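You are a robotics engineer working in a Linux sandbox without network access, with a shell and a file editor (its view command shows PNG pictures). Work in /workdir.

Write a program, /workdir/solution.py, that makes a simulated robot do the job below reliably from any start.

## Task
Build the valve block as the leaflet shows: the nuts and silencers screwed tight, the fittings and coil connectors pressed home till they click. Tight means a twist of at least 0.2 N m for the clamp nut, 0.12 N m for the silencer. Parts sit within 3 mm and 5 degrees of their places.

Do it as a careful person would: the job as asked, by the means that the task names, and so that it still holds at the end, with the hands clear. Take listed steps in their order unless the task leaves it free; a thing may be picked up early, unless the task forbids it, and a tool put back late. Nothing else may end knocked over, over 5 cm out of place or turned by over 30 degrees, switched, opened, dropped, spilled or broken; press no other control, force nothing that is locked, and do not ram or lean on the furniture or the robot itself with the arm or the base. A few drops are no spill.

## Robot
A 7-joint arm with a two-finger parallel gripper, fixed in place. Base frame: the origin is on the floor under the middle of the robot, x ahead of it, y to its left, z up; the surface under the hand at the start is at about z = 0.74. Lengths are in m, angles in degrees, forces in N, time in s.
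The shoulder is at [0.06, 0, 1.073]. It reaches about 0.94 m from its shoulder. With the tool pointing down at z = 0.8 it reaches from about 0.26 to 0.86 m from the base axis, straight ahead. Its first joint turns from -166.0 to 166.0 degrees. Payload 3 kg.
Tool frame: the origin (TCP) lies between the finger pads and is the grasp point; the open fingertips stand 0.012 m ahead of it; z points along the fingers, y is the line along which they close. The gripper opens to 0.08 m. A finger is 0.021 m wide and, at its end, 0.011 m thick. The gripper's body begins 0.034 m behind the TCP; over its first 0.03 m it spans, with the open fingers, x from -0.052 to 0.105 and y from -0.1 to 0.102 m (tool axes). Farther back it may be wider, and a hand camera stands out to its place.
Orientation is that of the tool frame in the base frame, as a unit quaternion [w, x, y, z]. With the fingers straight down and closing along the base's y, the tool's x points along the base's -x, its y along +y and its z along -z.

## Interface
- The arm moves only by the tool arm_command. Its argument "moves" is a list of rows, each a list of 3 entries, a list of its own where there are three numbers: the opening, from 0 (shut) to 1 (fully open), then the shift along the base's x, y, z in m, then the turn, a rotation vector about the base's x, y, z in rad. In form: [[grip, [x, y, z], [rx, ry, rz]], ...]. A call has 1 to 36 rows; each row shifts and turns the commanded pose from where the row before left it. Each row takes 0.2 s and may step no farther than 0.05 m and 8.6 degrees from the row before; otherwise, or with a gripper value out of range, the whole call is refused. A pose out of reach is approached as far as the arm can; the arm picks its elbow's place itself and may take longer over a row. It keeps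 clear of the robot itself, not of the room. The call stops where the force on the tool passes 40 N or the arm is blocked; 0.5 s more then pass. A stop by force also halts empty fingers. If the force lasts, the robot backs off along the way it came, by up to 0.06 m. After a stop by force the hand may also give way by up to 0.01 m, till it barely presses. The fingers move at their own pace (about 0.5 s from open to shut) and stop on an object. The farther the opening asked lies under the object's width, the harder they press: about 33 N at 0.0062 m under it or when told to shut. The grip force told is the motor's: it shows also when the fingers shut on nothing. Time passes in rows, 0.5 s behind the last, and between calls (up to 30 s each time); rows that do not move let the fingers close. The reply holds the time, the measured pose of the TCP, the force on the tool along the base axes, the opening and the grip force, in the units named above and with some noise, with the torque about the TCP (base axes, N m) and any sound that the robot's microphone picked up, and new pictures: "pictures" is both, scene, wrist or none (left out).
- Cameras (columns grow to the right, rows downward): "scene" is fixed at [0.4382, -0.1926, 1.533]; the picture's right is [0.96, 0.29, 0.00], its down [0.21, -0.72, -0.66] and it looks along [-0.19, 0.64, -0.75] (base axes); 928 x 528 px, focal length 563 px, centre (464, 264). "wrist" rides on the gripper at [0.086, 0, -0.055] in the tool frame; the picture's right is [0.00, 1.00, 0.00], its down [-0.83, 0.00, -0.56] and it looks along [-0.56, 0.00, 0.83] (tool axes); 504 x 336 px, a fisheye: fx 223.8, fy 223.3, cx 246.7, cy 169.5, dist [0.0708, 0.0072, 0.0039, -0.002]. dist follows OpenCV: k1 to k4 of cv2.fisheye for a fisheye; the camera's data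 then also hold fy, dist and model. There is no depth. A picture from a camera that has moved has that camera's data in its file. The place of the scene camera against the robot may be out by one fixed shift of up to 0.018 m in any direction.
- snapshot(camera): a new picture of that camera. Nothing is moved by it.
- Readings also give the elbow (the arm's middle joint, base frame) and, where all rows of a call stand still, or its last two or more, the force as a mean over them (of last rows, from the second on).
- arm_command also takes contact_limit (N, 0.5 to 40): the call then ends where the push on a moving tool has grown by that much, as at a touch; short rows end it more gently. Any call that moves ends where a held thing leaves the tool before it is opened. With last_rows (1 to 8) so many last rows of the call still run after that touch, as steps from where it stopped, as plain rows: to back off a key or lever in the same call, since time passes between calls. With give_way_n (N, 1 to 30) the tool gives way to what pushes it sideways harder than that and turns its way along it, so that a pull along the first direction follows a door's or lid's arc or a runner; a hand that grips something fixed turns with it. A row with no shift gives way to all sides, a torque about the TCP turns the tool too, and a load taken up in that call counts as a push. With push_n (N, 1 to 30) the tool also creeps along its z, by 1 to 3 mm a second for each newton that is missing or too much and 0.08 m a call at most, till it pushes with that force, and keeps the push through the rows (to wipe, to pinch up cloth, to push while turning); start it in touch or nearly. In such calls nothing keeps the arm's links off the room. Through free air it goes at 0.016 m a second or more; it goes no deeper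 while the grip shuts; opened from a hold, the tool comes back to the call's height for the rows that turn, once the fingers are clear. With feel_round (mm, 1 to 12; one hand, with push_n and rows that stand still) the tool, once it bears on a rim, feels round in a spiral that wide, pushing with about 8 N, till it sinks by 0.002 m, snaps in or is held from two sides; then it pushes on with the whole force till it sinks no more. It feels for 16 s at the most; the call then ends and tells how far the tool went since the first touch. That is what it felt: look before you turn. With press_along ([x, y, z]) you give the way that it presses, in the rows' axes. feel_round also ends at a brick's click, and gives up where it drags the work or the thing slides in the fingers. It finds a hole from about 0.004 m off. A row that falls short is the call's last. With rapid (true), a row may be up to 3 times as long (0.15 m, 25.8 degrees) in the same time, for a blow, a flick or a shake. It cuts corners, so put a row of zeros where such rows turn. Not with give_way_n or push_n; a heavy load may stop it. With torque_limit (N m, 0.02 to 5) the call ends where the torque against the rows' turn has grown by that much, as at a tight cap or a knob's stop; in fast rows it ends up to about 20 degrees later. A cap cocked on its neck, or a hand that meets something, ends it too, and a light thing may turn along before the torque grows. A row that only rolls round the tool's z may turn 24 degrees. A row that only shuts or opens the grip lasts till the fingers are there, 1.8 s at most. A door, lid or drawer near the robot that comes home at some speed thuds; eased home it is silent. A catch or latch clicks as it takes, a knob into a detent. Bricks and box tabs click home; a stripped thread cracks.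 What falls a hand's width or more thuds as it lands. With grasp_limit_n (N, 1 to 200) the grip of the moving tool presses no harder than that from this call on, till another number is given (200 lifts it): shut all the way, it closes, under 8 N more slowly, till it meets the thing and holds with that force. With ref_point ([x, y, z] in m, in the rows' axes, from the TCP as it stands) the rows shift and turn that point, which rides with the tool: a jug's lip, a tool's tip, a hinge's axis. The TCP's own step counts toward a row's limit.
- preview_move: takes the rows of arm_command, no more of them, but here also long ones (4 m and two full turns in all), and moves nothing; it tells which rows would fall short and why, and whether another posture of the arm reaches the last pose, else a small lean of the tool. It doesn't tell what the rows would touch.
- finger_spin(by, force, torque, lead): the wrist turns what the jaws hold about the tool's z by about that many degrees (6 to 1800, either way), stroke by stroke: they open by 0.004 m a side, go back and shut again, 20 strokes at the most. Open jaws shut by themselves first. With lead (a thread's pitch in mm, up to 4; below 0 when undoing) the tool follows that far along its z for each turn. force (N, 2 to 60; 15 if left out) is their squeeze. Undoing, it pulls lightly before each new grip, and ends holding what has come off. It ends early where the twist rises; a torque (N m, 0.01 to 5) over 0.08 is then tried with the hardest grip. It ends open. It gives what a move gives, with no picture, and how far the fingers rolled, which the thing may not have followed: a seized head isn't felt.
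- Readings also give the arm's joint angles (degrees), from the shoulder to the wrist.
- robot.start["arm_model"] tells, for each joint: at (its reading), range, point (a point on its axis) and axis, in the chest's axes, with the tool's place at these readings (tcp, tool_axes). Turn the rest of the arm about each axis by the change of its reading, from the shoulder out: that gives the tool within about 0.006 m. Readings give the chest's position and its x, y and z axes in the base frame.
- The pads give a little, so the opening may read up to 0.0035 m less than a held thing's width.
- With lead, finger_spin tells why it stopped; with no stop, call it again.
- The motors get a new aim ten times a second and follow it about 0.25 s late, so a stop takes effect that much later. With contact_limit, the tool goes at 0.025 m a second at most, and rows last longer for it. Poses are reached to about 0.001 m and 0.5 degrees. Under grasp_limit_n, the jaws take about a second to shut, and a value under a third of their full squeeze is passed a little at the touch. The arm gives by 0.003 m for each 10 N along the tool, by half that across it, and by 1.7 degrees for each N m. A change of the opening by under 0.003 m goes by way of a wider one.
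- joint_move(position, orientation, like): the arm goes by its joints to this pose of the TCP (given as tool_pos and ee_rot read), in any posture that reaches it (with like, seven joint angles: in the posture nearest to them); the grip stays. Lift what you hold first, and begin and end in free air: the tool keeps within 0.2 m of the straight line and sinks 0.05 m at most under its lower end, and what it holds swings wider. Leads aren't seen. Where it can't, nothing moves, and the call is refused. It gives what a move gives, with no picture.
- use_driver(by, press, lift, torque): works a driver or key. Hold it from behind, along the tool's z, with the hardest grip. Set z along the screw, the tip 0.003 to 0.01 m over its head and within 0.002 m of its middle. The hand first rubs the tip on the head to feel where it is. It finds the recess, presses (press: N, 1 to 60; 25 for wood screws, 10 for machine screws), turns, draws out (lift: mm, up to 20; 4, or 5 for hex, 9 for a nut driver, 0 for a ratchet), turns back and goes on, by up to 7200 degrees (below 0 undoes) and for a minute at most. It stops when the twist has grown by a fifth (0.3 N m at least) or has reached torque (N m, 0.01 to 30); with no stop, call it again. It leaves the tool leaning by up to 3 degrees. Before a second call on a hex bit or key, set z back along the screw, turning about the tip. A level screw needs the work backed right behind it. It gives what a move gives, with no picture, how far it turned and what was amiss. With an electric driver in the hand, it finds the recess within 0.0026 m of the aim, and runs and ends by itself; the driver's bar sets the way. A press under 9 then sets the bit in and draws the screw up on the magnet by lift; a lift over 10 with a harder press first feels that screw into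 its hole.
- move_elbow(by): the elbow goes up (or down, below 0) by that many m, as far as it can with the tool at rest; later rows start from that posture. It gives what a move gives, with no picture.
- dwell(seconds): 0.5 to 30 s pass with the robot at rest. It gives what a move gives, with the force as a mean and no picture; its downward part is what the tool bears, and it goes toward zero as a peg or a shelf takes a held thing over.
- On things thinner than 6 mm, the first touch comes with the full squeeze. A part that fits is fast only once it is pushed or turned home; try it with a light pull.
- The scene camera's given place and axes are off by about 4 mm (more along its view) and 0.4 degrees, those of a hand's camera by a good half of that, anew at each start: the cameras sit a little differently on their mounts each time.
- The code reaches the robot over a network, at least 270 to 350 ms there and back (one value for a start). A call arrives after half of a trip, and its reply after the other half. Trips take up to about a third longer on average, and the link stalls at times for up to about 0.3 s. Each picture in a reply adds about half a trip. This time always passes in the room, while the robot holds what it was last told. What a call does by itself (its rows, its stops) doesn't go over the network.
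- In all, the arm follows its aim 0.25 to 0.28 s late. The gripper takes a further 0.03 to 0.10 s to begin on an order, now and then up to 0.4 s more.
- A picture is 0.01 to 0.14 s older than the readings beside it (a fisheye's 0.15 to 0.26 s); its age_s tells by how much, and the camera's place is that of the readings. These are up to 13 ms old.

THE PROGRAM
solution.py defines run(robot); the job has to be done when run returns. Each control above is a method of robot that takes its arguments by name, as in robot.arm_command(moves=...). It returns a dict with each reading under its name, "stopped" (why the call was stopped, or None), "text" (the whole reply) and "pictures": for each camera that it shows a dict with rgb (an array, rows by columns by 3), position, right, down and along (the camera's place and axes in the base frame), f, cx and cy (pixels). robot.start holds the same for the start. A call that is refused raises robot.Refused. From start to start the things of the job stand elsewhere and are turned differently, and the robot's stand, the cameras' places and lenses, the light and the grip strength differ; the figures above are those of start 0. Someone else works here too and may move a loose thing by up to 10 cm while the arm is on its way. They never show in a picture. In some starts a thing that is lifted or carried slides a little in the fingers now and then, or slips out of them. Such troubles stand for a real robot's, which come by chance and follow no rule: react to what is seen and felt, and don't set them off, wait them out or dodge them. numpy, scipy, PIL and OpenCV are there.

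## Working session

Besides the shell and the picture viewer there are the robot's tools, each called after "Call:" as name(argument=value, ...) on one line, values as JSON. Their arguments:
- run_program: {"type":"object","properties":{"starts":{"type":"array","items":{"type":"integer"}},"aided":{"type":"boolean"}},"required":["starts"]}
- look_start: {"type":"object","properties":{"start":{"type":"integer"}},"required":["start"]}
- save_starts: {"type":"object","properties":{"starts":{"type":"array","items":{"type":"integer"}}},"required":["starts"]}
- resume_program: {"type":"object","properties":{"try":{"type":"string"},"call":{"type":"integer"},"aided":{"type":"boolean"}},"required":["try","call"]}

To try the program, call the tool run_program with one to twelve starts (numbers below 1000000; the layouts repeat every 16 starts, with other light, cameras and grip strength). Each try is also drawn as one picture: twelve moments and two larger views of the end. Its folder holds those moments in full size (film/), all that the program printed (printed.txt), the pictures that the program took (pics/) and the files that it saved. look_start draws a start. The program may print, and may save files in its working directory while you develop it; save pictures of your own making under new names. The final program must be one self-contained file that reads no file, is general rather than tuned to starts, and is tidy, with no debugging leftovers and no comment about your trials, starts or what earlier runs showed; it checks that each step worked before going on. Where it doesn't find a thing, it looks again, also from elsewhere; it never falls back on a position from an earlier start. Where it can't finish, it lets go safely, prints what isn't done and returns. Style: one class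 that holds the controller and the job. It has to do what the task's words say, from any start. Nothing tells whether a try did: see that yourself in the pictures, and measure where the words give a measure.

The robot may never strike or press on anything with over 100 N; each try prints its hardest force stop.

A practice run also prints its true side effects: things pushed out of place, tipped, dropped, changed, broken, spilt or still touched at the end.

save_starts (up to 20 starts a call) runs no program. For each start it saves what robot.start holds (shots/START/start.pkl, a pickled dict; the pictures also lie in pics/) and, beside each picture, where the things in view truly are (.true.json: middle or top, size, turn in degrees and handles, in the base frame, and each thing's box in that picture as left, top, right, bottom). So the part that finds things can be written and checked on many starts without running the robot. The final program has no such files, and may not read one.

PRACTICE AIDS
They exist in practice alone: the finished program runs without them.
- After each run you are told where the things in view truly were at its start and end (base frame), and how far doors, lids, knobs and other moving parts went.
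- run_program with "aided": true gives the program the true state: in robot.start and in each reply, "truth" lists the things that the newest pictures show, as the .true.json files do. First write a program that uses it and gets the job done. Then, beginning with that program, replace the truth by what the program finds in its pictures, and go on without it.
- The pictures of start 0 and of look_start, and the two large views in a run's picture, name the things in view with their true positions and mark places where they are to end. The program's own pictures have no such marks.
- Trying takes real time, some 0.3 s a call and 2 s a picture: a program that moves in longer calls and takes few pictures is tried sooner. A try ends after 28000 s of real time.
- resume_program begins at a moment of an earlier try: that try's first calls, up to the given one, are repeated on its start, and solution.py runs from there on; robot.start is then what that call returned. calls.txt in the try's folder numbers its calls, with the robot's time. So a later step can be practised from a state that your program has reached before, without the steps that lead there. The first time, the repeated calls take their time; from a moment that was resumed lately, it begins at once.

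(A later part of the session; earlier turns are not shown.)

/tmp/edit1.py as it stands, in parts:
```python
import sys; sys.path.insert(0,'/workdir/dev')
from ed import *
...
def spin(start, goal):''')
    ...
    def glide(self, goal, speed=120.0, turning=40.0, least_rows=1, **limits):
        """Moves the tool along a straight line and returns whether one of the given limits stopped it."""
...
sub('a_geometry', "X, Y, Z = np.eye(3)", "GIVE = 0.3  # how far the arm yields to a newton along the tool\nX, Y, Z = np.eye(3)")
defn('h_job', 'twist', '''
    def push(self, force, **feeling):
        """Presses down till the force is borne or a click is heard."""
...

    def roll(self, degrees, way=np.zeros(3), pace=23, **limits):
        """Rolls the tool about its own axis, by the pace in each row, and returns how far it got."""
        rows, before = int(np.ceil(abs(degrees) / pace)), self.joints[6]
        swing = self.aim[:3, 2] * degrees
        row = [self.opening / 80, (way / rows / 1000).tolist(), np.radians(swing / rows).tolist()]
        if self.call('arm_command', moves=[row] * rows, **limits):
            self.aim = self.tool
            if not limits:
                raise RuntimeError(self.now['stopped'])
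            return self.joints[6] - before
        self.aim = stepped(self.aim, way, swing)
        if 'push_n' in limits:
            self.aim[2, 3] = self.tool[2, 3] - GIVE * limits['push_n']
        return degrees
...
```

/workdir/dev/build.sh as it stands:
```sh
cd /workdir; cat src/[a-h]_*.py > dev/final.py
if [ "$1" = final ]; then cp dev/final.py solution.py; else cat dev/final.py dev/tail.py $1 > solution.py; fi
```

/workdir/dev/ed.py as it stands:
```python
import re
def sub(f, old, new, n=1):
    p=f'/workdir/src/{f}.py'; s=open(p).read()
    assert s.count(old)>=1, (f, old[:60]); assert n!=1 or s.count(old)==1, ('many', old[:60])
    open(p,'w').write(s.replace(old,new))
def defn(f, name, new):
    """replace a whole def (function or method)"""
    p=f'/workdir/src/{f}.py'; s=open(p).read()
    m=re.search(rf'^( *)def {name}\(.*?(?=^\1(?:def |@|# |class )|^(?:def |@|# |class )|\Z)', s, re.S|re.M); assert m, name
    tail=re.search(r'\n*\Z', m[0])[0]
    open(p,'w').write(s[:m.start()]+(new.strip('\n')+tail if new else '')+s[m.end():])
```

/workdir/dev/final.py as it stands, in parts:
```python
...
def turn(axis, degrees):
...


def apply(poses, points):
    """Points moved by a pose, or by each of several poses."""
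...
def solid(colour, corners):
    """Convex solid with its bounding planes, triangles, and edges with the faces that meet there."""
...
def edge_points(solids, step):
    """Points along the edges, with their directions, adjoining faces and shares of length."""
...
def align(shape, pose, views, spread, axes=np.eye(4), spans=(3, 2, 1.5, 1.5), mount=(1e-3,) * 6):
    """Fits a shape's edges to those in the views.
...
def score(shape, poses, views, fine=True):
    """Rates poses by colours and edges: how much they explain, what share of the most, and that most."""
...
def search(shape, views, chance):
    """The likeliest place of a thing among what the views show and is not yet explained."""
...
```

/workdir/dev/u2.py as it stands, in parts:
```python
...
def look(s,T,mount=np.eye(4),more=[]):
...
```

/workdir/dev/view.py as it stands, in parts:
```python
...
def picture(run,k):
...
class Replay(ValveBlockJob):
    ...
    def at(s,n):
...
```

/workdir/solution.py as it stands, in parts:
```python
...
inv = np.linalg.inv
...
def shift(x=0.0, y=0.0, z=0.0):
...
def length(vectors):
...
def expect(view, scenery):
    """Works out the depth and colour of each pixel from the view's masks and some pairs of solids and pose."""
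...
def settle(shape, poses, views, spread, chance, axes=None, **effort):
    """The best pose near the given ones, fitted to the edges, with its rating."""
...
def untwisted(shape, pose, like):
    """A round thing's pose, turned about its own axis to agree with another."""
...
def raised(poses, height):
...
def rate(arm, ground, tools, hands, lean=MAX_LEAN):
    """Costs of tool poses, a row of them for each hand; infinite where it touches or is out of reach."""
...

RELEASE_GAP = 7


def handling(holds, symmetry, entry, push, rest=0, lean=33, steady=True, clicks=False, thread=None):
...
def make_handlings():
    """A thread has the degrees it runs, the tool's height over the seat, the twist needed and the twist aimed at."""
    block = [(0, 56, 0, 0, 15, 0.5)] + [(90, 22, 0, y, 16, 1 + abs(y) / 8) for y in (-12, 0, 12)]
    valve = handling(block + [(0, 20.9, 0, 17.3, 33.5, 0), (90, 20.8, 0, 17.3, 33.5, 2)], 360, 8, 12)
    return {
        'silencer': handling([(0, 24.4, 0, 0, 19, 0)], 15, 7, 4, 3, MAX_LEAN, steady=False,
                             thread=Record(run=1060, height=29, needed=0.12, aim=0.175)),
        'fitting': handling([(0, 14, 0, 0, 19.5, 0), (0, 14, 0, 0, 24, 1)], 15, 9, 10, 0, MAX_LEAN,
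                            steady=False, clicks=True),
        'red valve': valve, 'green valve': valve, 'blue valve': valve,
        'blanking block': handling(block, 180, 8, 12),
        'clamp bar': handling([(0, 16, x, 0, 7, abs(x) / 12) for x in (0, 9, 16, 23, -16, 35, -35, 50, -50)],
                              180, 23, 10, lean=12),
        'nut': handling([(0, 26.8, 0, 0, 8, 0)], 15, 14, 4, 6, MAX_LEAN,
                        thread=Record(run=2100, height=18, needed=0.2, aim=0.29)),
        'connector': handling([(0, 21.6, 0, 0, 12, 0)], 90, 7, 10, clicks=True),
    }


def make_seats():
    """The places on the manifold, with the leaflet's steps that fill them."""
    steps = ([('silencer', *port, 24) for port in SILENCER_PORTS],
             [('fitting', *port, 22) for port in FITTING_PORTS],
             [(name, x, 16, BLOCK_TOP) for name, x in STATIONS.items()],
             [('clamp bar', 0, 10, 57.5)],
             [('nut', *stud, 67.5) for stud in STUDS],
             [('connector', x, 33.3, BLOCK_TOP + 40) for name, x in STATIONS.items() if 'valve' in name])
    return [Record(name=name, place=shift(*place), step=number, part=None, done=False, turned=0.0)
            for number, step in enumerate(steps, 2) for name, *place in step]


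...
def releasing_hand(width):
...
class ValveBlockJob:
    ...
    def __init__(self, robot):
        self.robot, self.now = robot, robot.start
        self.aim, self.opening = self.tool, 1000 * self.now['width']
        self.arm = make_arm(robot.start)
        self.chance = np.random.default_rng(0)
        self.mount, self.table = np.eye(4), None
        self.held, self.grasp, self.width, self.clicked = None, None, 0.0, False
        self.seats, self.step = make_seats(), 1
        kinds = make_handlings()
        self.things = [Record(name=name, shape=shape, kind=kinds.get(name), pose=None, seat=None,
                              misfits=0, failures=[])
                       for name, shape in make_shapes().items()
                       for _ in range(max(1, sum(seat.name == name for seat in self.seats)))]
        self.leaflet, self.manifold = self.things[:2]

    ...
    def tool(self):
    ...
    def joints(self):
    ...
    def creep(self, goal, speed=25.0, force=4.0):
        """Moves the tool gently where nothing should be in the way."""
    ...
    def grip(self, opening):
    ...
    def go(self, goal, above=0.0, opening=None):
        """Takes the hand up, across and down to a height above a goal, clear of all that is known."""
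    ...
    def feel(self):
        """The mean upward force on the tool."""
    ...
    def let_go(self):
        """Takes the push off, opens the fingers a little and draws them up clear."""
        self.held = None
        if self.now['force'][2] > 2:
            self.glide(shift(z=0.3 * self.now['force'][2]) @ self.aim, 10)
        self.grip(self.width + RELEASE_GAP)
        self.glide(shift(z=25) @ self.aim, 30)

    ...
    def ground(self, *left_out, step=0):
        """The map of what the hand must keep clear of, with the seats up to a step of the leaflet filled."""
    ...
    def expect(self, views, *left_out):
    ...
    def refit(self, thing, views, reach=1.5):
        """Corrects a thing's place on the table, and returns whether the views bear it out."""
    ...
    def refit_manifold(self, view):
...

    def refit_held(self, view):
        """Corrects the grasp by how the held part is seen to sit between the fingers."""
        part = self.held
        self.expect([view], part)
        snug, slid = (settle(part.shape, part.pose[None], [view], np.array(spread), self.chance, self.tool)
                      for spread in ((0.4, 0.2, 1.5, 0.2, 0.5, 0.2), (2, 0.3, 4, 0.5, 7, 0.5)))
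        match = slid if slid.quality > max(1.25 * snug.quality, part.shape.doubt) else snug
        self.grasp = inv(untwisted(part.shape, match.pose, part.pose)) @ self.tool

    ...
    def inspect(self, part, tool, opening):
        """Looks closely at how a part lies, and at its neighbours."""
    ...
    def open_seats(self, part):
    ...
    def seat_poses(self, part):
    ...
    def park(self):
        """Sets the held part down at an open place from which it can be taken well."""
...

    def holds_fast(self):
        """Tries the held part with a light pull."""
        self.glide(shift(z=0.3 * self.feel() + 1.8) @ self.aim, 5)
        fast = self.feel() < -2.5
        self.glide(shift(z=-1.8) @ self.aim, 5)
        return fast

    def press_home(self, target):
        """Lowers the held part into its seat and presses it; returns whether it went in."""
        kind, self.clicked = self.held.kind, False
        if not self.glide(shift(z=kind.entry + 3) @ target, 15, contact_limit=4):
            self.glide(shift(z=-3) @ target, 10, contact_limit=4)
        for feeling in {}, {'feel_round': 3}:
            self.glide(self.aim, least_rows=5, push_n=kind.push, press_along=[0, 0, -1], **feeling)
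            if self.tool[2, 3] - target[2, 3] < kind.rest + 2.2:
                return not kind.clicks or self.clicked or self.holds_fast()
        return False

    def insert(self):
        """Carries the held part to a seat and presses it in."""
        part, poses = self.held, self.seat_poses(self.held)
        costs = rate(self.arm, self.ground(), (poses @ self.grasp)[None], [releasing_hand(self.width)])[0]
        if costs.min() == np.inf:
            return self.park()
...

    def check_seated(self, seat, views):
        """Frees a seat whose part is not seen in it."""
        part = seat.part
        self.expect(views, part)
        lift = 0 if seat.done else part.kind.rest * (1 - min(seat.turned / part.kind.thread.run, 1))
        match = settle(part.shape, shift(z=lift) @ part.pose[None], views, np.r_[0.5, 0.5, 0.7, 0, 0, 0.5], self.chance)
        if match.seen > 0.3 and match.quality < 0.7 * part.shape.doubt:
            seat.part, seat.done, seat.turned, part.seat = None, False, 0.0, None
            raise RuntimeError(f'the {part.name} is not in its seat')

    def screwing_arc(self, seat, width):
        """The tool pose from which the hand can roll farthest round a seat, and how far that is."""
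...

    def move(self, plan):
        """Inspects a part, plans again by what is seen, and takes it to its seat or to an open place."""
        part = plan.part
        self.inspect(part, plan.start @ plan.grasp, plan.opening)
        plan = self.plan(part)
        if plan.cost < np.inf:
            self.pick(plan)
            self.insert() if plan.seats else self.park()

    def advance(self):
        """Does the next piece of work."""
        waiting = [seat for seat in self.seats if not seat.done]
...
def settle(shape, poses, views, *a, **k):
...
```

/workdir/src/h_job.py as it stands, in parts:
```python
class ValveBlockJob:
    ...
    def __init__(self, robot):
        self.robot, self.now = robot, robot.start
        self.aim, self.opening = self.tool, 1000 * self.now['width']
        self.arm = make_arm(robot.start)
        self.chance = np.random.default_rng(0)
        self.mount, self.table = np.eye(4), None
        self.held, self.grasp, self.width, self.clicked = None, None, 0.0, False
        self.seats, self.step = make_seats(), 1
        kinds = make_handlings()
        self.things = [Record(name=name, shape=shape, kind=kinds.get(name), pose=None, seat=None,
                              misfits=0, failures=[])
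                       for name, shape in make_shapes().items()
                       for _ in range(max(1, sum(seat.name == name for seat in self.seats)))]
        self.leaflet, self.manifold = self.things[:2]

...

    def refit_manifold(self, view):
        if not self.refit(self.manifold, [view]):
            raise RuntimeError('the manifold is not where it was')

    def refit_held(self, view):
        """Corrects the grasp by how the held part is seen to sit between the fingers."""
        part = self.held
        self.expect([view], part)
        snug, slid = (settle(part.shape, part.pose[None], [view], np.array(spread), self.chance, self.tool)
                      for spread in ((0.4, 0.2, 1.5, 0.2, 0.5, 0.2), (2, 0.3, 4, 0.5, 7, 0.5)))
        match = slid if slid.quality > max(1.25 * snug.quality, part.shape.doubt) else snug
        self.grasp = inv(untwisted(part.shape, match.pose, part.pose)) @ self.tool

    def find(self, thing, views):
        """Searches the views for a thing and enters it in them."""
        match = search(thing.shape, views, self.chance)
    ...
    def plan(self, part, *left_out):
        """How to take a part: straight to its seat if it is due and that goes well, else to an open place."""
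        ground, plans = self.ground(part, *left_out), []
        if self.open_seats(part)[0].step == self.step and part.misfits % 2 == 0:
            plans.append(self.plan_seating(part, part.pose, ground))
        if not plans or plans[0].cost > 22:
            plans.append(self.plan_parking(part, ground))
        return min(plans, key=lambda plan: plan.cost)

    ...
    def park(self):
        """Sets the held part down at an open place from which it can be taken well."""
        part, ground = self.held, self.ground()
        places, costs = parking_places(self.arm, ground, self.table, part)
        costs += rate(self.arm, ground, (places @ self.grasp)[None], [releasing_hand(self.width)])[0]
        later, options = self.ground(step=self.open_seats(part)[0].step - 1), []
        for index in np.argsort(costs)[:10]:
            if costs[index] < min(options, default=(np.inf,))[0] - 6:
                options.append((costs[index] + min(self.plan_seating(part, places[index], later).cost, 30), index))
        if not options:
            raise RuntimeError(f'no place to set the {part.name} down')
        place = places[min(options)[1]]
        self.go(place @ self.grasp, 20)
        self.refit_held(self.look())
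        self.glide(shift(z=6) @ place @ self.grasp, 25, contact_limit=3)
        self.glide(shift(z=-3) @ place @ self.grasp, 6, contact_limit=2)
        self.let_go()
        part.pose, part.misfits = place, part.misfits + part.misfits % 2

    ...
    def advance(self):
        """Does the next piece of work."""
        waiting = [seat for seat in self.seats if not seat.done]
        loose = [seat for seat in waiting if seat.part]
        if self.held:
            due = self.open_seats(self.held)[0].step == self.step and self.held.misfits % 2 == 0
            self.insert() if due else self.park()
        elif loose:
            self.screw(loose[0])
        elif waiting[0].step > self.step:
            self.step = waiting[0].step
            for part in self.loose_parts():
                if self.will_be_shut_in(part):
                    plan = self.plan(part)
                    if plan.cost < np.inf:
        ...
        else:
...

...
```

```bash
cd /workdir/dev; python3 - <<'EOF'
s=open('/tmp/edit1.py').read()
s=s.replace("rows, before = int(np.ceil(abs(degrees) / pace)), self.joints[6]\n        swing = self.aim[:3, 2] * degrees","rows, before, swing = int(np.ceil(abs(degrees) / pace)), self.tool, self.aim[:3, 2] * degrees")
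s=s.replace("return self.joints[6] - before","return (spin(self.tool, before)[2] + 10) % 360 - 10")
s=s.replace("defn('h_job', 'twist',","defn('h_job', 'roll', '')\ndefn('h_job', 'twist',")
open('/tmp/edit1.py','w').write(s)
EOF
python3 /tmp/edit1.py && cat > /tmp/edit2.py <<'EOF'
import sys; sys.path.insert(0,'/workdir/dev')
from ed import *
sub('h_job', "self.glide(shift(z=0.3 * self.now['force'][2]) @ self.aim, 10)", "self.glide(shift(z=GIVE * self.now['force'][2]) @ self.aim, 10)")
defn('h_job', 'holds_fast', '''
    def holds_fast(self):
        """Tries what is between the fingers with a light pull."""
        before = self.aim
        self.glide(shift(z=GIVE * self.feel() + 1.8) @ self.aim, 5)
        fast = self.feel() < -2.5
        self.glide(before, 5)
        return fast
''')
defn('h_job', 'press_home', '''
    def press_home(self, target):
        """Lowers the held part into its seat and presses it; returns whether it went in."""
        kind, self.clicked = self.held.kind, False
        sunk = target[2, 3] + kind.rest + min(4, (kind.entry - kind.rest) / 2)
        if not self.glide(shift(z=kind.entry + 3) @ target, 15, contact_limit=4):
            self.glide(shift(z=-3) @ target, 10, contact_limit=4)
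        self.push(kind.push)
        if self.tool[2, 3] > sunk and not self.clicked:
            self.push(kind.push, feel_round=3)
            self.push(kind.push)
        if self.tool[2, 3] < sunk and kind.clicks and not self.clicked:
            self.push(1.8 * kind.push)
            return self.clicked or self.holds_fast()
        return self.clicked or self.tool[2, 3] < sunk
''')
defn('h_job', 'insert', '''
    def leave_in(self, seat):
        """Lets go of the held part in a seat and looks whether it stays there."""
        part = self.held
        seat.part, seat.done, part.seat = part, not part.kind.thread, seat
        self.let_go()
        if seat.done:
            self.check_seated([seat], [self.look()])

    def insert(self):
        """Carries the held part to a seat and presses it in."""
        part, poses = self.held, self.seat_poses(self.held)
        costs = rate(self.arm, self.ground(), (poses @ self.grasp)[None], [releasing_hand(self.width)])[0]
        if costs.min() == np.inf:
            return self.park()
        seat = self.open_seats(part)[costs.argmin() // len(part.kind.twins)]
        place = inv(self.manifold.pose) @ poses[costs.argmin()]
        self.go(self.manifold.pose @ place @ self.grasp, max(95 - place[2, 3], 35))
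        for attempt in range(4):
            view = self.look()
            self.refit_manifold(view)
            self.refit_held(view, trusted=attempt < 2)
            target = self.manifold.pose @ place @ self.grasp
            if attempt and self.press_home(target):
                return self.leave_in(seat)
            clear = shift(z=part.kind.entry + 14) @ target
            if not attempt:
                self.glide(clear, 40, 20)
            elif self.glide(shift(z=clear[2, 3] - self.aim[2, 3]) @ self.aim, 20, contact_limit=8):
                return self.leave_in(seat)
        self.park()
        raise RuntimeError(f'the {part.name} does not go in')
''')
defn('h_job', 'check_seated', '''
    def in_seat(self, part, seat, views):
        """How well the views show a part in a seat, where a thread may still keep it raised."""
        self.expect(views, part)
        raised_by = np.linspace(0, 0 if seat.done else part.kind.rest, 3)
        poses = shift(z=raised_by) @ self.manifold.pose @ seat.place
        return settle(part.shape, poses, views, np.r_[0.5, 0.5, 0.7, 0, 0, 0.5], self.chance)

    def vacate(self, seat):
        seat.part.seat = None
        seat.part, seat.done = None, False

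    def check_seated(self, seats, views):
        """Frees the seats whose parts are not seen in them."""
        matches = [(seat, self.in_seat(seat.part, seat, views)) for seat in seats]
        empty = [seat for seat, match in matches if match.seen > 0.3 and match.quality < 0.6 * seat.part.shape.doubt]
        for seat in empty:
            self.vacate(seat)
        if empty:
            raise RuntimeError(f'the {empty[0].name} is not in its seat')
''')
defn('h_job', 'screw', '''
    def tighten(self, thread, arc, twists):
        """Turns on in small steps, noting the twist after each, while it is there but not yet enough."""
        rolled = 0
        while rolled + STEP < arc and not is_tight(thread, twists):
            yielding = (0.12 * np.multiply(self.now['force'], (1, 1, 2))).clip(-0.6, 0.6)
            rolled += self.roll(STEP, yielding, pace=3)
            twists.append(self.now['torque'][2])
            if len(twists) == 4 and max(twists) < 0.6 * thread.needed:
                twists.clear()
                break
        return rolled

    def stroke(self, thread, span, twists):
        """One turn of the hand: briskly while the part runs freely, in steps once it has seated."""
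        rolled = 0
        for _ in range(4):
            if not twists and rolled + STEP < span:
                rolled += self.roll(span - rolled, pace=16, push_n=3, torque_limit=0.6 * thread.needed + 0.02)
            rolled += self.tighten(thread, span - rolled, twists)
        return rolled

    def unscrew(self, seat, start, span):
        """Turns a part back to the start of its thread."""
        for _ in range(int(seat.turned // span) + 2):
            self.grip(self.width + RELEASE_GAP)
            self.roll(span, start[:3, 3] - self.aim[:3, 3])
            self.grip(0)
            self.roll(-span, pace=16)
        seat.turned = 0.0

    def screw(self, seat):
        """Turns a part stroke by stroke till it is tight."""
        part, thread, self.width = seat.part, seat.part.kind.thread, seat.part.kind.widths[0]
        self.go(self.screwing_arc(seat, self.width)[0], 30, self.width + 12)
        view = self.look()
        self.refit_manifold(view)
        self.check_seated([seat], [view])
        start, span = self.screwing_arc(seat, self.width)
        self.creep(start)
        twists, backed_off = [], False
        for _ in range(int(1.5 * thread.run / span) + 8):
            self.grip(0)
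            if not -4.5 < 1000 * self.now['width'] - self.width < 2:
                self.let_go()
                raise RuntimeError(f'the fingers did not close squarely on the {seat.name}')
            rolled = self.stroke(thread, span, twists)
            seat.turned += rolled
            if is_tight(thread, twists) and (backed_off or seat.turned > 0.5 * thread.run):
                seat.done, seat.twist = True, max(twists)
                return self.let_go()
            self.grip(self.width + RELEASE_GAP)
            self.roll(-rolled, start[:3, 3] - self.aim[:3, 3])
            if is_tight(thread, twists):
                self.unscrew(seat, start, span)
                twists, backed_off = [], True
        self.grip(0)
        if self.holds_fast():
            self.let_go()
        else:
            self.vacate(seat)
            self.take(part, inv(shift(z=part.kind.rest) @ part.pose) @ self.tool)
        raise RuntimeError(f'the {seat.name} does not come tight')
''')
sub('g_plan', "RELEASE_GAP = 7\n", "RELEASE_GAP = 7\nSTEP = 8  # the turn between two readings of the twist\n")
sub('g_plan', "def make_seats():", '''def is_tight(thread, twists):
    """Whether the twist has twice passed its aim, or is as much as the fingers can give before they slip."""
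    return (sum(twist > thread.aim for twist in twists) > 1
            or len(twists) > (12 if max(twists, default=0) > 1.2 * thread.needed else 40))


def make_seats():''')
sub('g_plan', "done=False, turned=0.0)", "done=False, turned=0.0, twist=None)")
sub('g_plan', "needed=0.12, aim=0.175", "needed=0.12, aim=0.17")
sub('h_job', "self.held, self.grasp, self.width, self.clicked = None, None, 0.0, False", "self.held, self.grasp, self.first_grasp = None, None, None\n        self.width, self.clicked = 0.0, False")
defn('h_job', 'refit_held', '''
    def refit_held(self, view, trusted=True):
        """Corrects the grasp by how the held part is seen: much as it was taken, or slid between the fingers."""
        part, taken = self.held, self.tool @ inv(self.first_grasp)
        self.expect([view], part)
        snug, slid = (settle(part.shape, taken[None], [view], np.array(spread), self.chance, self.tool)
                      for spread in ((0.4, 0.2, 1.5, 0.2, 0.5, 0.2), (2, 0.3, 4, 0.5, 7, 0.5)))
        has_slid = slid.quality > max((1.2 if trusted else 1) * snug.quality, part.shape.doubt)
        self.grasp = inv(untwisted(part.shape, (slid if has_slid else snug).pose, taken)) @ self.tool
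        if has_slid:
            self.first_grasp = self.grasp
''')
defn('h_job', 'pick', '''
    def take(self, part, grasp):
        self.held, self.grasp, self.first_grasp = part, grasp, grasp

    def pick(self, plan):
        """Takes a part as planned, aiming by a last picture."""
        part = plan.part
        self.go(plan.start @ plan.grasp, 30, plan.opening)
        part.pose = plan.start
        if not self.refit(part, [self.look()]) or length(part.pose[:3, 3] - plan.start[:3, 3]) > 6:
            raise RuntimeError(f'the {part.name} is not where it was')
        goal, self.width = part.pose @ plan.grasp, plan.width
        part.failures.append(goal)
        self.glide(shift(z=24) @ goal, 25)
        self.creep(goal)
        self.grip(0)
        if not -4.5 < 1000 * self.now['width'] - plan.width < 2:
            self.grip(plan.opening)
            raise RuntimeError(f'the fingers did not close squarely on the {part.name}')
        error = inv(goal) @ self.tool
        self.take(part, plan.grasp @ shift(error[0, 3], 0, error[2, 3]))
        if self.glide(shift(z=12) @ self.aim, 25, contact_limit=10):
            for seat in self.open_seats(part):
                if length((self.manifold.pose @ seat.place - part.pose)[:3, 3]) < 3 + part.kind.rest:
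                    return self.leave_in(seat)
            self.let_go()
            raise RuntimeError(f'the {part.name} is caught')
        part.failures.pop()
''')
defn('h_job', 'move', '''
    def move(self, plan):
        """Inspects a part, plans again by what is seen, and takes it up."""
        part = plan.part
        self.inspect(part, plan.start @ plan.grasp, plan.opening)
        plan = self.plan(part)
        if plan.cost < np.inf:
            self.pick(plan)
        if self.held:
            self.insert() if plan.seats else self.park()
''')
EOF
python3 /tmp/edit2.py; cd ..; sh dev/build.sh; python3 -c "import ast;ast.parse(open('solution.py').read())"; sed -n 1,200p dev/u3.py | head -60; cat dev/u2.py | head -50
```

```text
from u2 import *
COUNT={'silencer':2,'nut':2,'connector':3,'fitting':3}
W={}
for n in range(16)[int(sys.argv[1])::2]:
    S=load(n); M,mount=CAL[n]; v=make_view(S[0]); T=find_table([v],[pale_blue(v)],sh)
    A=[look(s,T,mount) for s in S if s['tag'][0]=='A' and not (n==1 and s['tag']=='A1')]
    T=find_table(A,[(v.fit[0].reshape(v.rim.shape)>0.6)&(v.depth>150) for v in A],sh); th=[('manifold',M,1)]
    for v in A: expect(v,[(T.solids,T.pose),(MAN.solids,M)])
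    for nm,s in list(SH.items())[1:]:
        for k in range(COUNT.get(nm,1)):
            m=search(s,A,chance); th.append((nm,m.pose,m.quality))
            for v in A: paint(v,s.solids,m.pose)
    W[n]=T,th; print(n,' '.join(f'{a[:4]} {q*100:.0f}'+(f'[t{np.degrees(np.arccos(P[2,2].clip(-1,1))):.0f}]' if P[2,2]<.999 else '') for a,P,q in th),flush=True)
pickle.dump(W,open(f'w{sys.argv[1]}.pkl','wb'))
from lib import *
globals().update(src('a_geometry','b_models','c_vision0','d_vision1','e_vision2'))
CAL=pickle.load(open('calib.pkl','rb')); SH=make_shapes(); MAN=SH['manifold']; chance=np.random.default_rng(0); sh=np.array([60,0,333.])
def look(s,T,mount=np.eye(4),more=[]):
    v=make_view(s,mount); v.masks=[(hand_solids(round(s['width']*1000))[:5],low(s['tool']))]
    expect(v,[(T.solids,T.pose)]+more); read_colours(v,v.expected==0); return v
if __name__=='__main__':
  for n in range(16)[int(sys.argv[1])::2]:
    S=load(n); M,mount=CAL[n]; t0=time.time()
    v=make_view(S[0]); T=find_table([v],[pale_blue(v)],sh)
    A=[look(s,T) for s in S if s['tag'][0]=='A' and not (n==1 and s['tag']=='A1')]
    lf=search(SH['leaflet'],A,chance)
    for v in A: paint(v,SH['leaflet'].solids,lf.pose)
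    m=search(MAN,A,chance); E=inv(M)@m.pose; line=f'{n} leaf {lf.quality:.2f} q{m.quality:.2f} err {E[:2,3].round(0)} {spin(M,m.pose)[2]:.1f} {time.time()-t0:.1f}s'
    C=[look(s,T) for s in S if s['tag'][0]=='C']
    P,mo,share=align(MAN,m.pose,A+C,(10,10,0,0,0,2),spans=(12,8,6,4,3,2,1.5,1.5),mount=(4,4,4,.5,.5,.5))
    for v in A+C: v.pose=v.given@mo
    T=find_table(A,[(v.fit[0].reshape(v.rim.shape)>0.6)&(v.depth>150) for v in A],sh); L=inv(M)@T.pose
    print(line,f'share {share:.2f} d {(inv(M)@P)[:2,3].round(1)} {(mo-mount)[:3,3].round(1)} yaw {spin(M,T.pose)[2]:.1f} left {apply(L,np.array([[-T.width/2,0,0],[-T.width/2,400,0]]))[:,0].round(0)} right {L[0,3]+T.width/2:.0f} front {L[1,3]:.0f} back {L[1,3]+T.depth:.0f} walls {[int(w.corners[:,0].mean()) for w in T.walls]} {time.time()-t0:.1f}s',flush=True)
```

```bash
cd /workdir/dev; cat > /tmp/edit3.py <<'EOF'
import sys; sys.path.insert(0,'/workdir/dev')
from ed import *
defn('h_job', 'let_go', '''
    def ease_off(self):
        if self.now['force'][2] > 2:
            self.glide(shift(z=GIVE * self.now['force'][2]) @ self.aim, 10)

    def let_go(self):
        """Takes the push off, opens the fingers a little and draws them up clear."""
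        self.held = None
        self.ease_off()
        self.grip(self.width + RELEASE_GAP)
        self.glide(shift(z=25) @ self.aim, 30)
''')
sub('h_job', '''            clear = shift(z=part.kind.entry + 14) @ target
            if not attempt:
                self.glide(clear, 40, 20)
            elif self.glide(shift(z=clear[2, 3] - self.aim[2, 3]) @ self.aim, 20, contact_limit=8):
                return self.leave_in(seat)
''', '''            clear = shift(z=part.kind.entry + 14) @ target
            self.ease_off()
            if not attempt:
                self.glide(clear, 40, 20)
            elif self.glide(raised(self.aim, clear[2, 3]), 20, contact_limit=10):
                return self.leave_in(seat)
''')
sub('h_job', "rows, before, swing = int(np.ceil(abs(degrees) / pace)), self.tool", "rows, before, swing = int(abs(degrees) // pace) + 1, self.tool")
sub('h_job', "if len(twists) == 4 and max(twists) < 0.6 * thread.needed:", "if len(twists) > 4 and max(twists[-5:]) < 0.075:")
sub('h_job', "pose=None, seat=None,\n                              misfits=0, failures=[])", "pose=None, seat=None, failures=[])")
sub('h_job', "self.step and part.misfits % 2 == 0:", "self.step:")
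sub('h_job', "part.pose, part.misfits = place, part.misfits + part.misfits % 2", "part.pose = place")
sub('h_job', '''            due = self.open_seats(self.held)[0].step == self.step and self.held.misfits % 2 == 0
            self.insert() if due else self.park()''', '''            self.insert() if self.open_seats(self.held)[0].step == self.step else self.park()''')
defn('h_job', 'in_seat', '''
    def in_seat(self, shape, seat, views, slack):
        """How well the views show a part in a seat, or raised by up to some slack."""
        poses = shift(z=np.linspace(0, slack, 3)) @ self.manifold.pose @ seat.place
        return settle(shape, poses, views, np.r_[0.5, 0.5, 0.7, 0, 0, 0.5], self.chance)
''')
defn('h_job', 'check_seated', '''
    def check_seated(self, seats, views):
        """Frees a seat whose part is not seen in it."""
        for seat in seats:
            part = seat.part
            self.expect(views, part)
            match = self.in_seat(part.shape, seat, views, 0 if seat.done else part.kind.rest)
            if match.seen > 0.3 and match.quality < 0.6 * part.shape.doubt:
                self.vacate(seat)
                raise RuntimeError(f'the {seat.name} is not in its seat')
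''')
defn('h_job', 'refit_manifold', '''
    def refit_manifold(self, view):
        """Follows the manifold as it creeps, by its own edges and those of the parts that are done."""
        done = [seat for seat in self.seats if seat.done]
        solids = self.manifold.shape.solids + [solid(body.colour, apply(seat.place, body.corners))
                                               for seat in done for body in seat.part.shape.solids]
        block = Record(solids=solids, edges=edge_points(solids, 3), middle=self.manifold.shape.middle)
        self.expect([view], self.manifold, *(seat.part for seat in done))
        pose, _, share = align(block, self.manifold.pose, [view], (1.5, 1.5, 0, 0, 0, 0.6), spans=(6, 4, 3, 2, 1.5))
        self.share = share
        if share > 0.4:
            self.manifold.pose = pose
        elif not self.refit(self.manifold, [view]):
            raise RuntimeError('the manifold is not where it was')
''')
EOF
python3 /tmp/edit3.py; cd ..; sh dev/build.sh; cd dev; cat > v1.py <<'EOF'
from view import *
import time,re
run=sys.argv[1]; j=Replay(run); lines=open(f'../runs/{run}/log.txt').read().split('\n')
ns=[int(re.search(r'#(\d+) look',l)[1]) for l,m in zip(lines,lines[1:]) if re.search(r'#\d+ look',l) and '>refit manifold' in m]
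prev=None
for n in ns:
    v=j.at(n); M0=j.manifold.pose.copy(); out=[]; t0=time.time()
    if prev is None: prev=M0
    def fit(P):
        j.manifold.pose=P; j.refit=lambda *a:True; j.refit_manifold(v); return j.manifold.pose,j.share
    P,sh=fit(prev); dt=time.time()-t0
    def d(A,B): E=inv(A)@B; return f'{E[0,3]:5.1f} {E[1,3]:5.1f} {spin(A,B)[2]:5.2f}'
    s=f'#{n} {j.held.name[:6] if j.held else "-":6} done {sum(k.done for k in j.seats):2} share {sh:.2f} step {d(prev,P)} vs old {d(M0,P)} |'
    for off in (2,0,0),(0,-2,0),(5,3,1),(18,-9,3),(36,0,0):
        Q,sh2=fit(P@shift(off[0],off[1])@turn(Z,off[2])); s+=f' {sh2:.2f}/{length((Q-P)[:3,3]):.1f}'
    print(s,f'{dt:.2f}s',flush=True); prev=P
EOF
export OMP_NUM_THREADS=1; python3 v1.py 018_start0 > /tmp/a.txt 2>&1 & python3 v1.py 018_start2 > /tmp/b.txt 2>&1; wait; cat /tmp/a.txt /tmp/b.txt
```

```text
#40 silenc done  0 share 0.71 step  -0.1   0.0 -0.02 vs old  -0.1   0.0 -0.02 | 0.71/0.0 0.70/0.0 0.72/0.0 0.11/20.1 0.42/35.9 0.20s
#42 silenc done  0 share 0.62 step  -0.1  -0.2 -0.05 vs old  -0.1  -0.2  0.00 | 0.63/0.0 0.63/0.0 0.40/5.8 0.09/20.1 0.37/36.0 0.21s
#52 -      done  0 share 0.75 step   0.1   0.6 -0.03 vs old   0.1   0.6 -0.02 | 0.75/0.0 0.75/0.0 0.74/0.0 0.21/20.1 0.50/35.7 0.23s
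#127 silenc done  1 share 0.67 step   0.5   0.3 -0.12 vs old   0.5   0.3 -0.13 | 0.66/0.0 0.67/0.0 0.67/0.0 0.25/20.1 0.43/36.1 0.34s
#129 silenc done  1 share 0.56 step  -0.3  -0.0  0.04 vs old  -0.2   0.0 -0.00 | 0.56/0.0 0.56/0.0 0.54/0.4 0.19/20.1 0.36/36.0 0.37s
#139 -      done  1 share 0.68 step  -0.4  -0.5 -0.20 vs old  -0.4  -0.5 -0.21 | 0.69/0.0 0.70/0.0 0.39/5.8 0.13/20.1 0.36/36.0 0.20s
#288 fittin done  2 share 0.68 step   0.4  -0.4 -0.30 vs old   0.4  -0.4 -0.30 | 0.68/0.0 0.68/0.0 0.67/0.0 0.09/20.1 0.51/36.0 0.34s
#290 fittin done  2 share 0.78 step   0.0  -0.4 -0.03 vs old   0.0  -0.4 -0.04 | 0.78/0.0 0.78/0.0 0.50/3.4 0.09/20.1 0.69/36.0 0.25s
#321 fittin done  3 share 0.64 step   0.2  -0.2 -0.00 vs old   0.4  -0.0 -0.12 | 0.64/0.0 0.65/0.0 0.64/0.0 0.11/20.1 0.52/36.0 0.32s
#323 fittin done  3 share 0.71 step  -0.4   0.3 -0.01 vs old  -0.4   0.2 -0.01 | 0.71/0.0 0.71/0.0 0.53/3.0 0.12/20.1 0.65/36.1 0.33s
#343 fittin done  4 share 0.73 step   0.3   0.1  0.07 vs old   0.2   0.1  0.06 | 0.73/0.0 0.73/0.0 0.32/5.8 0.14/20.1 0.54/35.7 0.35s
#345 fittin done  4 share 0.73 step   0.1   0.2  0.09 vs old   0.1   0.2  0.10 | 0.73/0.0 0.73/0.0 0.24/5.8 0.14/20.1 0.53/35.9 0.37s
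#354 fittin done  4 share 0.64 step  -0.0  -0.4  0.01 vs old   0.0  -0.4  0.03 | 0.64/0.0 0.64/0.0 0.23/5.8 0.13/20.1 0.49/36.1 0.36s
#363 fittin done  4 share 0.64 step  -0.1   0.1 -0.03 vs old  -0.0   0.1 -0.02 | 0.65/0.0 0.64/0.0 0.22/5.8 0.13/20.1 0.49/36.2 0.32s
#404 fittin done  4 share 0.76 step   0.1  -0.0 -0.07 vs old   0.2   0.4 -0.08 | 0.76/0.0 0.75/0.0 0.30/5.8 0.14/20.1 0.54/35.8 0.31s
#406 fittin done  4 share 0.72 step  -0.1   0.0  0.07 vs old  -0.1   0.0  0.07 | 0.73/0.0 0.72/0.0 0.23/5.8 0.13/20.1 0.51/35.8 0.31s
#426 green  done  5 share 0.75 step  -0.0  -0.1 -0.01 vs old  -0.0  -0.1 -0.00 | 0.75/0.0 0.76/0.0 0.75/0.0 0.10/20.1 0.61/36.0 0.32s
#428 green  done  5 share 0.68 step  -0.1   0.2 -0.01 vs old  -0.0   0.2  0.01 | 0.69/0.0 0.69/0.0 0.28/5.8 0.10/20.1 0.61/36.0 0.40s
#448 red va done  6 share 0.75 step  -1.0   0.7 -0.66 vs old  -0.9   0.7 -0.64 | 0.75/0.0 0.76/0.0 0.43/3.4 0.14/20.1 0.42/35.9 0.38s
#450 red va done  6 share 0.72 step   1.2  -1.1  0.56 vs old   1.4  -1.0  0.56 | 0.71/0.0 0.71/0.0 0.40/3.9 0.13/20.1 0.42/36.2 0.49s
#471 blanki done  7 share 0.65 step  -0.1   0.2  0.01 vs old  -0.1   0.3 -0.03 | 0.65/0.0 0.65/0.0 0.24/5.8 0.14/20.1 0.26/36.0 0.60s
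#473 blanki done  7 share 0.52 step   0.1   0.3  0.06 vs old   0.7   0.4  0.17 | 0.53/0.0 0.53/0.0 0.21/5.8 0.13/20.1 0.17/36.0 0.54s
#512 blue v done  8 share 0.74 step   0.2  -0.5  0.12 vs old   0.6  -0.2  0.07 | 0.74/0.0 0.75/0.0 0.43/4.7 0.12/20.1 0.43/36.1 0.58s
#514 blue v done  8 share 0.65 step   0.2   0.1 -0.09 vs old   0.3   0.2  0.02 | 0.65/0.0 0.65/0.0 0.27/5.8 0.09/20.1 0.43/36.1 0.51s
#564 clamp  done  9 share 0.71 step  -0.2   0.3  0.05 vs old   0.1   0.3  0.03 | 0.72/0.0 0.73/0.0 0.22/5.8 0.12/20.1 0.39/36.0 0.57s
#566 clamp  done  9 share 0.70 step   0.0  -0.2  0.01 vs old   0.5   0.1  0.04 | 0.70/0.0 0.70/0.0 0.23/5.8 0.12/20.1 0.41/36.1 0.50s
#584 clamp  done  9 share 0.72 step   0.1   0.2  0.00 vs old   0.2   0.4  0.01 | 0.72/0.0 0.73/0.0 0.23/5.8 0.14/20.1 0.42/35.9 0.53s
#586 clamp  done  9 share 0.71 step   0.1  -0.0 -0.04 vs old   0.9   0.1  0.05 | 0.71/0.0 0.71/0.0 0.22/5.8 0.11/20.1 0.40/35.9 0.53s
#606 nut    done 10 share 0.63 step   0.1  -0.1 -0.11 vs old   0.9  -0.0 -0.07 | 0.63/0.0 0.63/0.0 0.36/5.8 0.12/20.1 0.48/36.1 0.59s
#608 nut    done 10 share 0.62 step  -0.7   0.1  0.03 vs old  -0.7   0.2  0.02 | 0.62/0.0 0.62/0.0 0.33/5.8 0.13/20.1 0.49/36.1 0.55s
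#627 nut    done 10 share 0.62 step   0.2  -0.5  0.09 vs old  -0.0   0.3 -0.13 | 0.62/0.0 0.61/0.0 0.36/5.8 0.14/20.1 0.49/36.0 0.54s
#629 nut    done 10 share 0.61 step   0.2   0.0  0.05 vs old   0.4   0.0  0.06 | 0.62/0.0 0.62/0.0 0.36/5.8 0.13/20.1 0.48/36.0 0.53s
#648 nut    done 10 share 0.65 step  -0.1  -0.5  0.10 vs old   0.1  -0.1 -0.06 | 0.65/0.0 0.65/0.0 0.37/5.8 0.14/20.1 0.50/36.0 0.63s
#650 nut    done 10 share 0.64 step   0.1   0.2  0.03 vs old   0.2   0.0 -0.03 | 0.63/0.0 0.64/0.0 0.37/5.8 0.14/20.1 0.47/36.0 0.64s
#669 nut    done 10 share 0.61 step  -0.1  -0.4  0.04 vs old   0.2   0.0 -0.15 | 0.60/0.0 0.61/0.0 0.37/5.8 0.15/20.1 0.48/35.9 0.63s
#671 nut    done 10 share 0.66 step  -0.1   0.0  0.05 vs old  -0.2  -0.1  0.08 | 0.66/0.0 0.66/0.0 0.40/5.8 0.14/20.1 0.50/36.0 0.81s
#681 -      done 10 share 0.61 step   0.1   0.3  0.07 vs old   0.3   0.4  0.10 | 0.61/0.0 0.61/0.0 0.40/3.6 0.23/20.1 0.39/36.0 0.86s
#3900 -      done 10 share 0.63 step  -0.4   0.5 -0.08 vs old  -0.2   0.0 -0.07 | 0.63/0.0 0.63/0.0 0.40/5.8 0.23/20.1 0.39/36.0 0.82s
#3918 -      done 10 share 0.63 step  -0.1   0.0  0.03 vs old  -0.3   0.2  0.06 | 0.63/0.0 0.63/0.0 0.41/3.0 0.21/20.1 0.41/36.1 0.68s
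#3936 -      done 10 share 0.63 step   0.0   0.2 -0.02 vs old  -0.2   0.5 -0.05 | 0.63/0.0 0.64/0.0 0.41/3.6 0.21/20.1 0.41/36.0 0.56s
#3954 -      done 10 share 0.63 step  -0.1   0.0 -0.00 vs old  -0.1   0.3 -0.01 | 0.63/0.0 0.63/0.0 0.41/3.3 0.23/20.1 0.40/36.0 0.56s
#39 silenc done  0 share 0.67 step   0.0   0.2  0.04 vs old   0.0   0.2  0.04 | 0.68/0.0 0.67/0.0 0.68/0.0 0.22/20.1 0.41/36.0 0.31s
#41 silenc done  0 share 0.59 step  -0.1  -0.2  0.01 vs old  -0.1  -0.2 -0.00 | 0.60/0.0 0.59/0.0 0.59/0.0 0.19/20.1 0.37/36.0 0.20s
#51 -      done  0 share 0.63 step  -0.1  -0.2 -0.27 vs old  -0.1  -0.2 -0.27 | 0.63/0.0 0.63/0.0 0.61/0.0 0.14/20.1 0.36/36.0 0.21s
#146 silenc done  1 share 0.76 step   0.2  -0.2  0.08 vs old   0.2  -0.2  0.08 | 0.75/0.0 0.74/0.0 0.75/0.0 0.12/20.1 0.48/36.0 0.19s
#148 silenc done  1 share 0.63 step   0.2  -0.5 -0.03 vs old   0.2  -0.4 -0.03 | 0.64/0.0 0.64/0.0 0.39/5.8 0.09/20.1 0.37/36.0 0.21s
#158 -      done  1 share 0.77 step  -0.1   0.6  0.14 vs old  -0.1   0.6  0.12 | 0.77/0.0 0.78/0.0 0.77/0.0 0.20/20.1 0.55/35.6 0.26s
#250 fittin done  2 share 0.67 step  -0.0  -0.0  0.03 vs old  -0.0  -0.0  0.04 | 0.66/0.0 0.67/0.0 0.67/0.0 0.13/20.1 0.46/36.0 0.26s
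#252 fittin done  2 share 0.63 step  -0.4  -0.2  0.11 vs old  -0.4  -0.2  0.10 | 0.63/0.0 0.63/0.0 0.63/0.0 0.12/20.1 0.54/36.1 0.25s
#272 fittin done  3 share 0.63 step   0.4  -0.5  0.07 vs old   0.4  -0.5  0.07 | 0.63/0.0 0.63/0.0 0.63/0.0 0.17/20.1 0.36/36.0 0.32s
#274 fittin done  3 share 0.57 step  -0.3   0.4  0.07 vs old  -0.2   0.4  0.10 | 0.58/0.0 0.58/0.0 0.57/0.0 0.18/20.1 0.36/36.0 0.29s
#293 fittin done  3 share 0.62 step   0.2  -0.6 -0.08 vs old  -0.1   0.1  0.02 | 0.62/0.0 0.62/0.0 0.62/0.0 0.17/20.1 0.36/36.0 0.30s
#295 fittin done  3 share 0.57 step  -0.2   0.2  0.06 vs old  -0.1   0.1  0.08 | 0.57/0.0 0.57/0.0 0.57/0.0 0.15/20.1 0.37/36.0 0.28s
#315 fittin done  4 share 0.64 step   0.2  -0.3 -0.21 vs old   0.3  -0.4 -0.19 | 0.64/0.0 0.63/0.0 0.64/0.0 0.14/20.1 0.41/35.9 0.37s
#317 fittin done  4 share 0.56 step  -0.5  -0.3  0.10 vs old  -0.4  -0.3  0.06 | 0.56/0.0 0.57/0.0 0.44/1.7 0.15/20.1 0.43/35.9 0.37s
#337 red va done  5 share 0.70 step   0.4  -0.2  0.06 vs old   0.5  -0.3  0.00 | 0.70/0.0 0.69/0.0 0.41/0.8 0.16/20.1 0.45/36.1 0.35s
#339 red va done  5 share 0.67 step  -0.1  -0.0 -0.07 vs old  -0.0  -0.1 -0.01 | 0.66/0.0 0.66/0.0 0.31/5.8 0.17/20.1 0.41/36.1 0.37s
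#360 blue v done  6 share 0.75 step   0.5  -0.0 -0.01 vs old   0.6  -0.0  0.00 | 0.74/0.0 0.74/0.0 0.73/0.1 0.09/20.1 0.50/35.8 0.35s
#362 blue v done  6 share 0.72 step  -0.3  -0.2 -0.04 vs old  -0.1  -0.2 -0.04 | 0.71/0.0 0.71/0.0 0.43/3.0 0.11/20.1 0.55/35.9 0.40s
#382 green  done  7 share 0.80 step  -0.1   0.5  0.06 vs old   0.0   0.5  0.05 | 0.80/0.0 0.80/0.0 0.80/0.0 0.11/20.1 0.45/35.9 0.38s
#384 green  done  7 share 0.70 step   0.1  -0.6 -0.02 vs old   0.3  -0.5  0.01 | 0.71/0.0 0.70/0.0 0.25/5.8 0.14/20.1 0.41/36.1 0.42s
#423 blanki done  8 share 0.66 step   0.2  -0.1 -0.06 vs old   0.5  -0.0  0.05 | 0.65/0.0 0.65/0.0 0.39/5.8 0.13/20.1 0.25/36.0 0.50s
#425 blanki done  8 share 0.61 step  -0.1  -0.1  0.01 vs old   0.2  -0.1  0.10 | 0.62/0.0 0.61/0.0 0.21/5.8 0.15/20.1 0.19/36.0 0.52s
#475 clamp  done  9 share 0.70 step   0.2   0.5  0.10 vs old   0.7   0.6  0.10 | 0.70/0.0 0.70/0.0 0.26/5.8 0.12/20.1 0.41/35.9 0.50s
#477 clamp  done  9 share 0.69 step  -0.2   0.0  0.04 vs old   0.0   0.1  0.14 | 0.68/0.0 0.69/0.0 0.25/5.8 0.16/20.1 0.40/35.9 0.60s
#497 nut    done 10 share 0.74 step   0.0   0.4 -0.01 vs old   0.2   0.6  0.08 | 0.74/0.0 0.73/0.0 0.46/3.7 0.16/20.1 0.48/36.0 0.68s
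#499 nut    done 10 share 0.72 step  -0.3  -0.3 -0.02 vs old  -0.3   0.1  0.09 | 0.71/0.0 0.72/0.0 0.47/3.8 0.13/20.1 0.49/36.0 0.58s
#509 -      done 10 share 0.63 step   0.1  -0.2  0.10 vs old   0.1   0.2  0.19 | 0.63/0.0 0.63/0.0 0.64/0.0 0.22/20.1 0.44/36.1 0.77s
#2293 nut    done 11 share 0.71 step   1.0  -1.0  0.26 vs old   1.0  -0.8  0.30 | 0.72/0.0 0.71/0.0 0.35/5.8 0.23/20.1 0.41/36.0 0.62s
#2295 nut    done 11 share 0.74 step  -0.8   0.9 -0.07 vs old  -0.7   1.1 -0.03 | 0.74/0.0 0.74/0.0 0.36/5.8 0.20/20.1 0.42/36.4 0.86s
#2304 -      done 11 share 0.65 step   0.1  -0.4 -0.02 vs old   0.2  -0.2  0.02 | 0.65/0.0 0.65/0.0 0.65/0.0 0.25/20.1 0.42/36.0 0.82s
#4497 connec done 12 share 0.70 step   0.9  -0.1 -0.21 vs old   0.9   0.1 -0.19 | 0.70/0.0 0.71/0.0 0.70/0.0 0.11/20.1 0.53/36.0 0.77s
#4499 connec done 12 share 0.72 step  -0.2   0.1 -0.04 vs old  -0.1   0.2 -0.07 | 0.72/0.0 0.73/0.0 0.46/3.8 0.12/20.1 0.53/36.1 1.33s
#4519 connec done 13 share 0.66 step  -0.4   0.1  0.11 vs old  -0.5   0.2  0.07 | 0.66/0.0 0.66/0.0 0.39/5.8 0.15/20.1 0.38/36.0 0.96s
#4521 connec done 13 share 0.64 step   0.1  -0.0 -0.03 vs old  -0.1   0.0 -0.02 | 0.64/0.0 0.64/0.0 0.37/5.8 0.17/20.1 0.36/36.0 1.08s
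#4542 connec done 14 share 0.67 step   0.5  -0.2 -0.04 vs old   0.4  -0.2 -0.02 | 0.67/0.0 0.67/0.0 0.53/0.6 0.13/20.1 0.43/36.1 0.89s
#4544 connec done 14 share 0.65 step   0.1   0.3  0.01 vs old   0.2   0.3 -0.01 | 0.63/0.0 0.65/0.0 0.39/5.8 0.12/20.1 0.43/36.1 0.82s
```

```bash
cd /workdir/dev; cat > /tmp/edit4.py <<'EOF'
import sys; sys.path.insert(0,'/workdir/dev')
from ed import *
sub('h_job', '''        self.expect([view], self.manifold, *(seat.part for seat in done))
        pose, _, share = align(block, self.manifold.pose, [view], (1.5, 1.5, 0, 0, 0, 0.6), spans=(6, 4, 3, 2, 1.5))
        self.share = share
        if share > 0.4:
            self.manifold.pose = pose
        elif not self.refit(self.manifold, [view]):
            raise RuntimeError('the manifold is not where it was')
''', '''        for reach in 0, 3:
            if reach and not self.refit(self.manifold, [view], reach):
                raise RuntimeError('the manifold is not where it was')
            self.expect([view], self.manifold, *(seat.part for seat in done))
            self.manifold.pose, _, share = align(block, self.manifold.pose, [view], (1.5, 1.5, 0, 0, 0, 0.6),
                                                 spans=(6, 4, 3, 2, 1.5))
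            if share > 0.52:
                return
''')
EOF
python3 /tmp/edit4.py; cd ..; sh dev/build.sh; cd dev; cat > v2.py <<'EOF'
from view import *
import time,re,collections
run=sys.argv[1]; j=Replay(run); R=collections.defaultdict(list); SHP={t.name:t for t in j.things}
for n in [k for k in j.looks if k>30][::2]:
    v=j.at(n)
    if j.held is not None and j.tool[2,3]<110: continue
    for seat in j.seats:
        if seat.step>j.step: continue
        t=SHP[seat.name]; j.expect([v],seat.part)
        P=j.manifold.pose@seat.place
        if score(t.shape,P[None],[v]).seen[0]<0.3: continue
        m=j.in_seat(t.shape,seat,[v],0 if seat.done else t.kind.rest)
        R[seat.name.split()[-1],bool(seat.part)].append((m.quality,n,m.seen))
for k in sorted(R):
    r=sorted(R[k]); print(run,k,len(r),'med %.2f'%r[len(r)//2][0],' '.join(f'{q:.2f}#{n}/{s:.1f}' for q,n,s in (r[:4] if k[1] else r[-4:])))
EOF
export OMP_NUM_THREADS=1; (python3 v2.py 018_start0; python3 v2.py 018_start4) > /tmp/a.txt 2>&1 & python3 v2.py 018_start2 > /tmp/b.txt 2>&1; wait; cat /tmp/a.txt /tmp/b.txt
```

```text
018_start0 ('bar', False) 3 med -0.31 -0.40#581/0.5 -0.31#527/0.6 -0.24#573/0.6
018_start0 ('bar', True) 18 med 0.62 0.53#3918/0.8 0.53#3954/0.9 0.54#681/0.9 0.55#3900/0.9
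018_start0 ('block', False) 3 med -0.02 -0.04#448/1.2 -0.02#471/1.1 0.05#426/1.2
018_start0 ('block', True) 19 med 0.40 0.31#3945/0.5 0.32#618/0.4 0.32#645/0.4 0.32#637/0.5
018_start0 ('fitting', False) 7 med -0.12 -0.12#321/1.1 -0.10#302/0.6 -0.08#302/0.6 -0.01#321/1.0
018_start0 ('fitting', True) 75 med 0.51 0.14#564/0.7 0.19#586/0.7 0.29#504/0.6 0.29#532/0.6
018_start0 ('nut', False) 21 med -0.28 -0.03#3900/0.9 -0.03#681/0.9 -0.02#3918/0.9 -0.01#3936/0.9
018_start0 ('nut', True) 10 med 0.67 0.63#3949/0.7 0.64#3945/1.2 0.65#3909/1.1 0.66#3891/1.1
018_start0 ('silencer', False) 2 med -0.26 -0.30#32/0.7 -0.26#127/1.2
018_start0 ('silencer', True) 53 med 0.62 0.44#404/0.4 0.45#343/0.4 0.50#3954/0.6 0.50#504/0.8
018_start0 ('valve', False) 5 med -0.31 -0.32#426/1.2 -0.31#448/1.2 -0.30#426/1.2 -0.22#448/0.4
018_start0 ('valve', True) 67 med 0.57 0.46#3918/0.9 0.47#3900/0.9 0.47#3927/0.6 0.47#3954/0.9
018_start4 ('bar', False) 42 med -0.29 -0.13#517/0.9 -0.13#677/0.5 -0.12#627/0.5 -0.02#486/0.4
018_start4 ('block', True) 40 med 0.44 0.31#474/1.1 0.32#640/0.7 0.32#706/0.6 0.32#559/0.5
018_start4 ('fitting', True) 118 med 0.51 0.11#549/0.7 0.14#533/0.4 0.17#491/0.4 0.17#491/0.4
018_start4 ('silencer', False) 1 med -0.32 -0.32#229/1.2
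018_start4 ('silencer', True) 66 med 0.63 0.38#491/0.5 0.39#538/0.7 0.41#486/0.7 0.51#240/0.6
018_start4 ('valve', False) 2 med -0.23 -0.42#379/0.5 -0.23#474/1.1
018_start4 ('valve', True) 126 med 0.63 0.39#563/0.4 0.44#677/1.3 0.45#762/1.3 0.46#627/1.3
018_start2 ('bar', False) 2 med -0.06 -0.28#438/0.7 -0.06#443/0.7
018_start2 ('bar', True) 6 med 0.66 0.43#2295/0.4 0.59#509/0.9 0.63#4519/1.0 0.66#497/0.8
018_start2 ('block', False) 2 med 0.04 0.02#360/1.0 0.04#382/1.2
018_start2 ('block', True) 10 med 0.43 0.26#4497/0.9 0.28#4542/0.7 0.36#2295/0.3 0.37#443/0.8
018_start2 ('connector', False) 5 med 0.03 -0.04#4519/0.9 0.03#4497/1.3 0.06#4542/0.9 0.09#4497/0.9
018_start2 ('connector', True) 2 med 0.72 0.67#4519/1.2 0.72#4542/1.2
018_start2 ('fitting', False) 5 med -0.11 -0.11#315/1.1 -0.11#293/1.1 -0.11#293/1.0 -0.10#284/0.6
018_start2 ('fitting', True) 39 med 0.51 0.18#464/0.3 0.25#475/0.8 0.26#459/0.5 0.27#382/0.6
018_start2 ('nut', False) 3 med -0.26 -0.34#497/0.8 -0.26#2295/0.9 -0.25#509/0.9
018_start2 ('nut', True) 3 med 0.69 0.65#4519/1.2 0.69#4519/1.8 0.70#509/1.8
018_start2 ('silencer', False) 2 med -0.27 -0.33#135/0.4 -0.27#146/1.2
018_start2 ('silencer', True) 26 med 0.64 0.35#4542/0.4 0.46#509/0.8 0.50#459/0.7 0.52#158/0.7
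018_start2 ('valve', False) 6 med -0.32 -0.33#360/1.3 -0.32#349/1.2 -0.28#337/1.1 -0.17#360/1.2
018_start2 ('valve', True) 30 med 0.62 0.50#509/1.0 0.50#464/0.4 0.52#509/1.0 0.52#438/1.3
```

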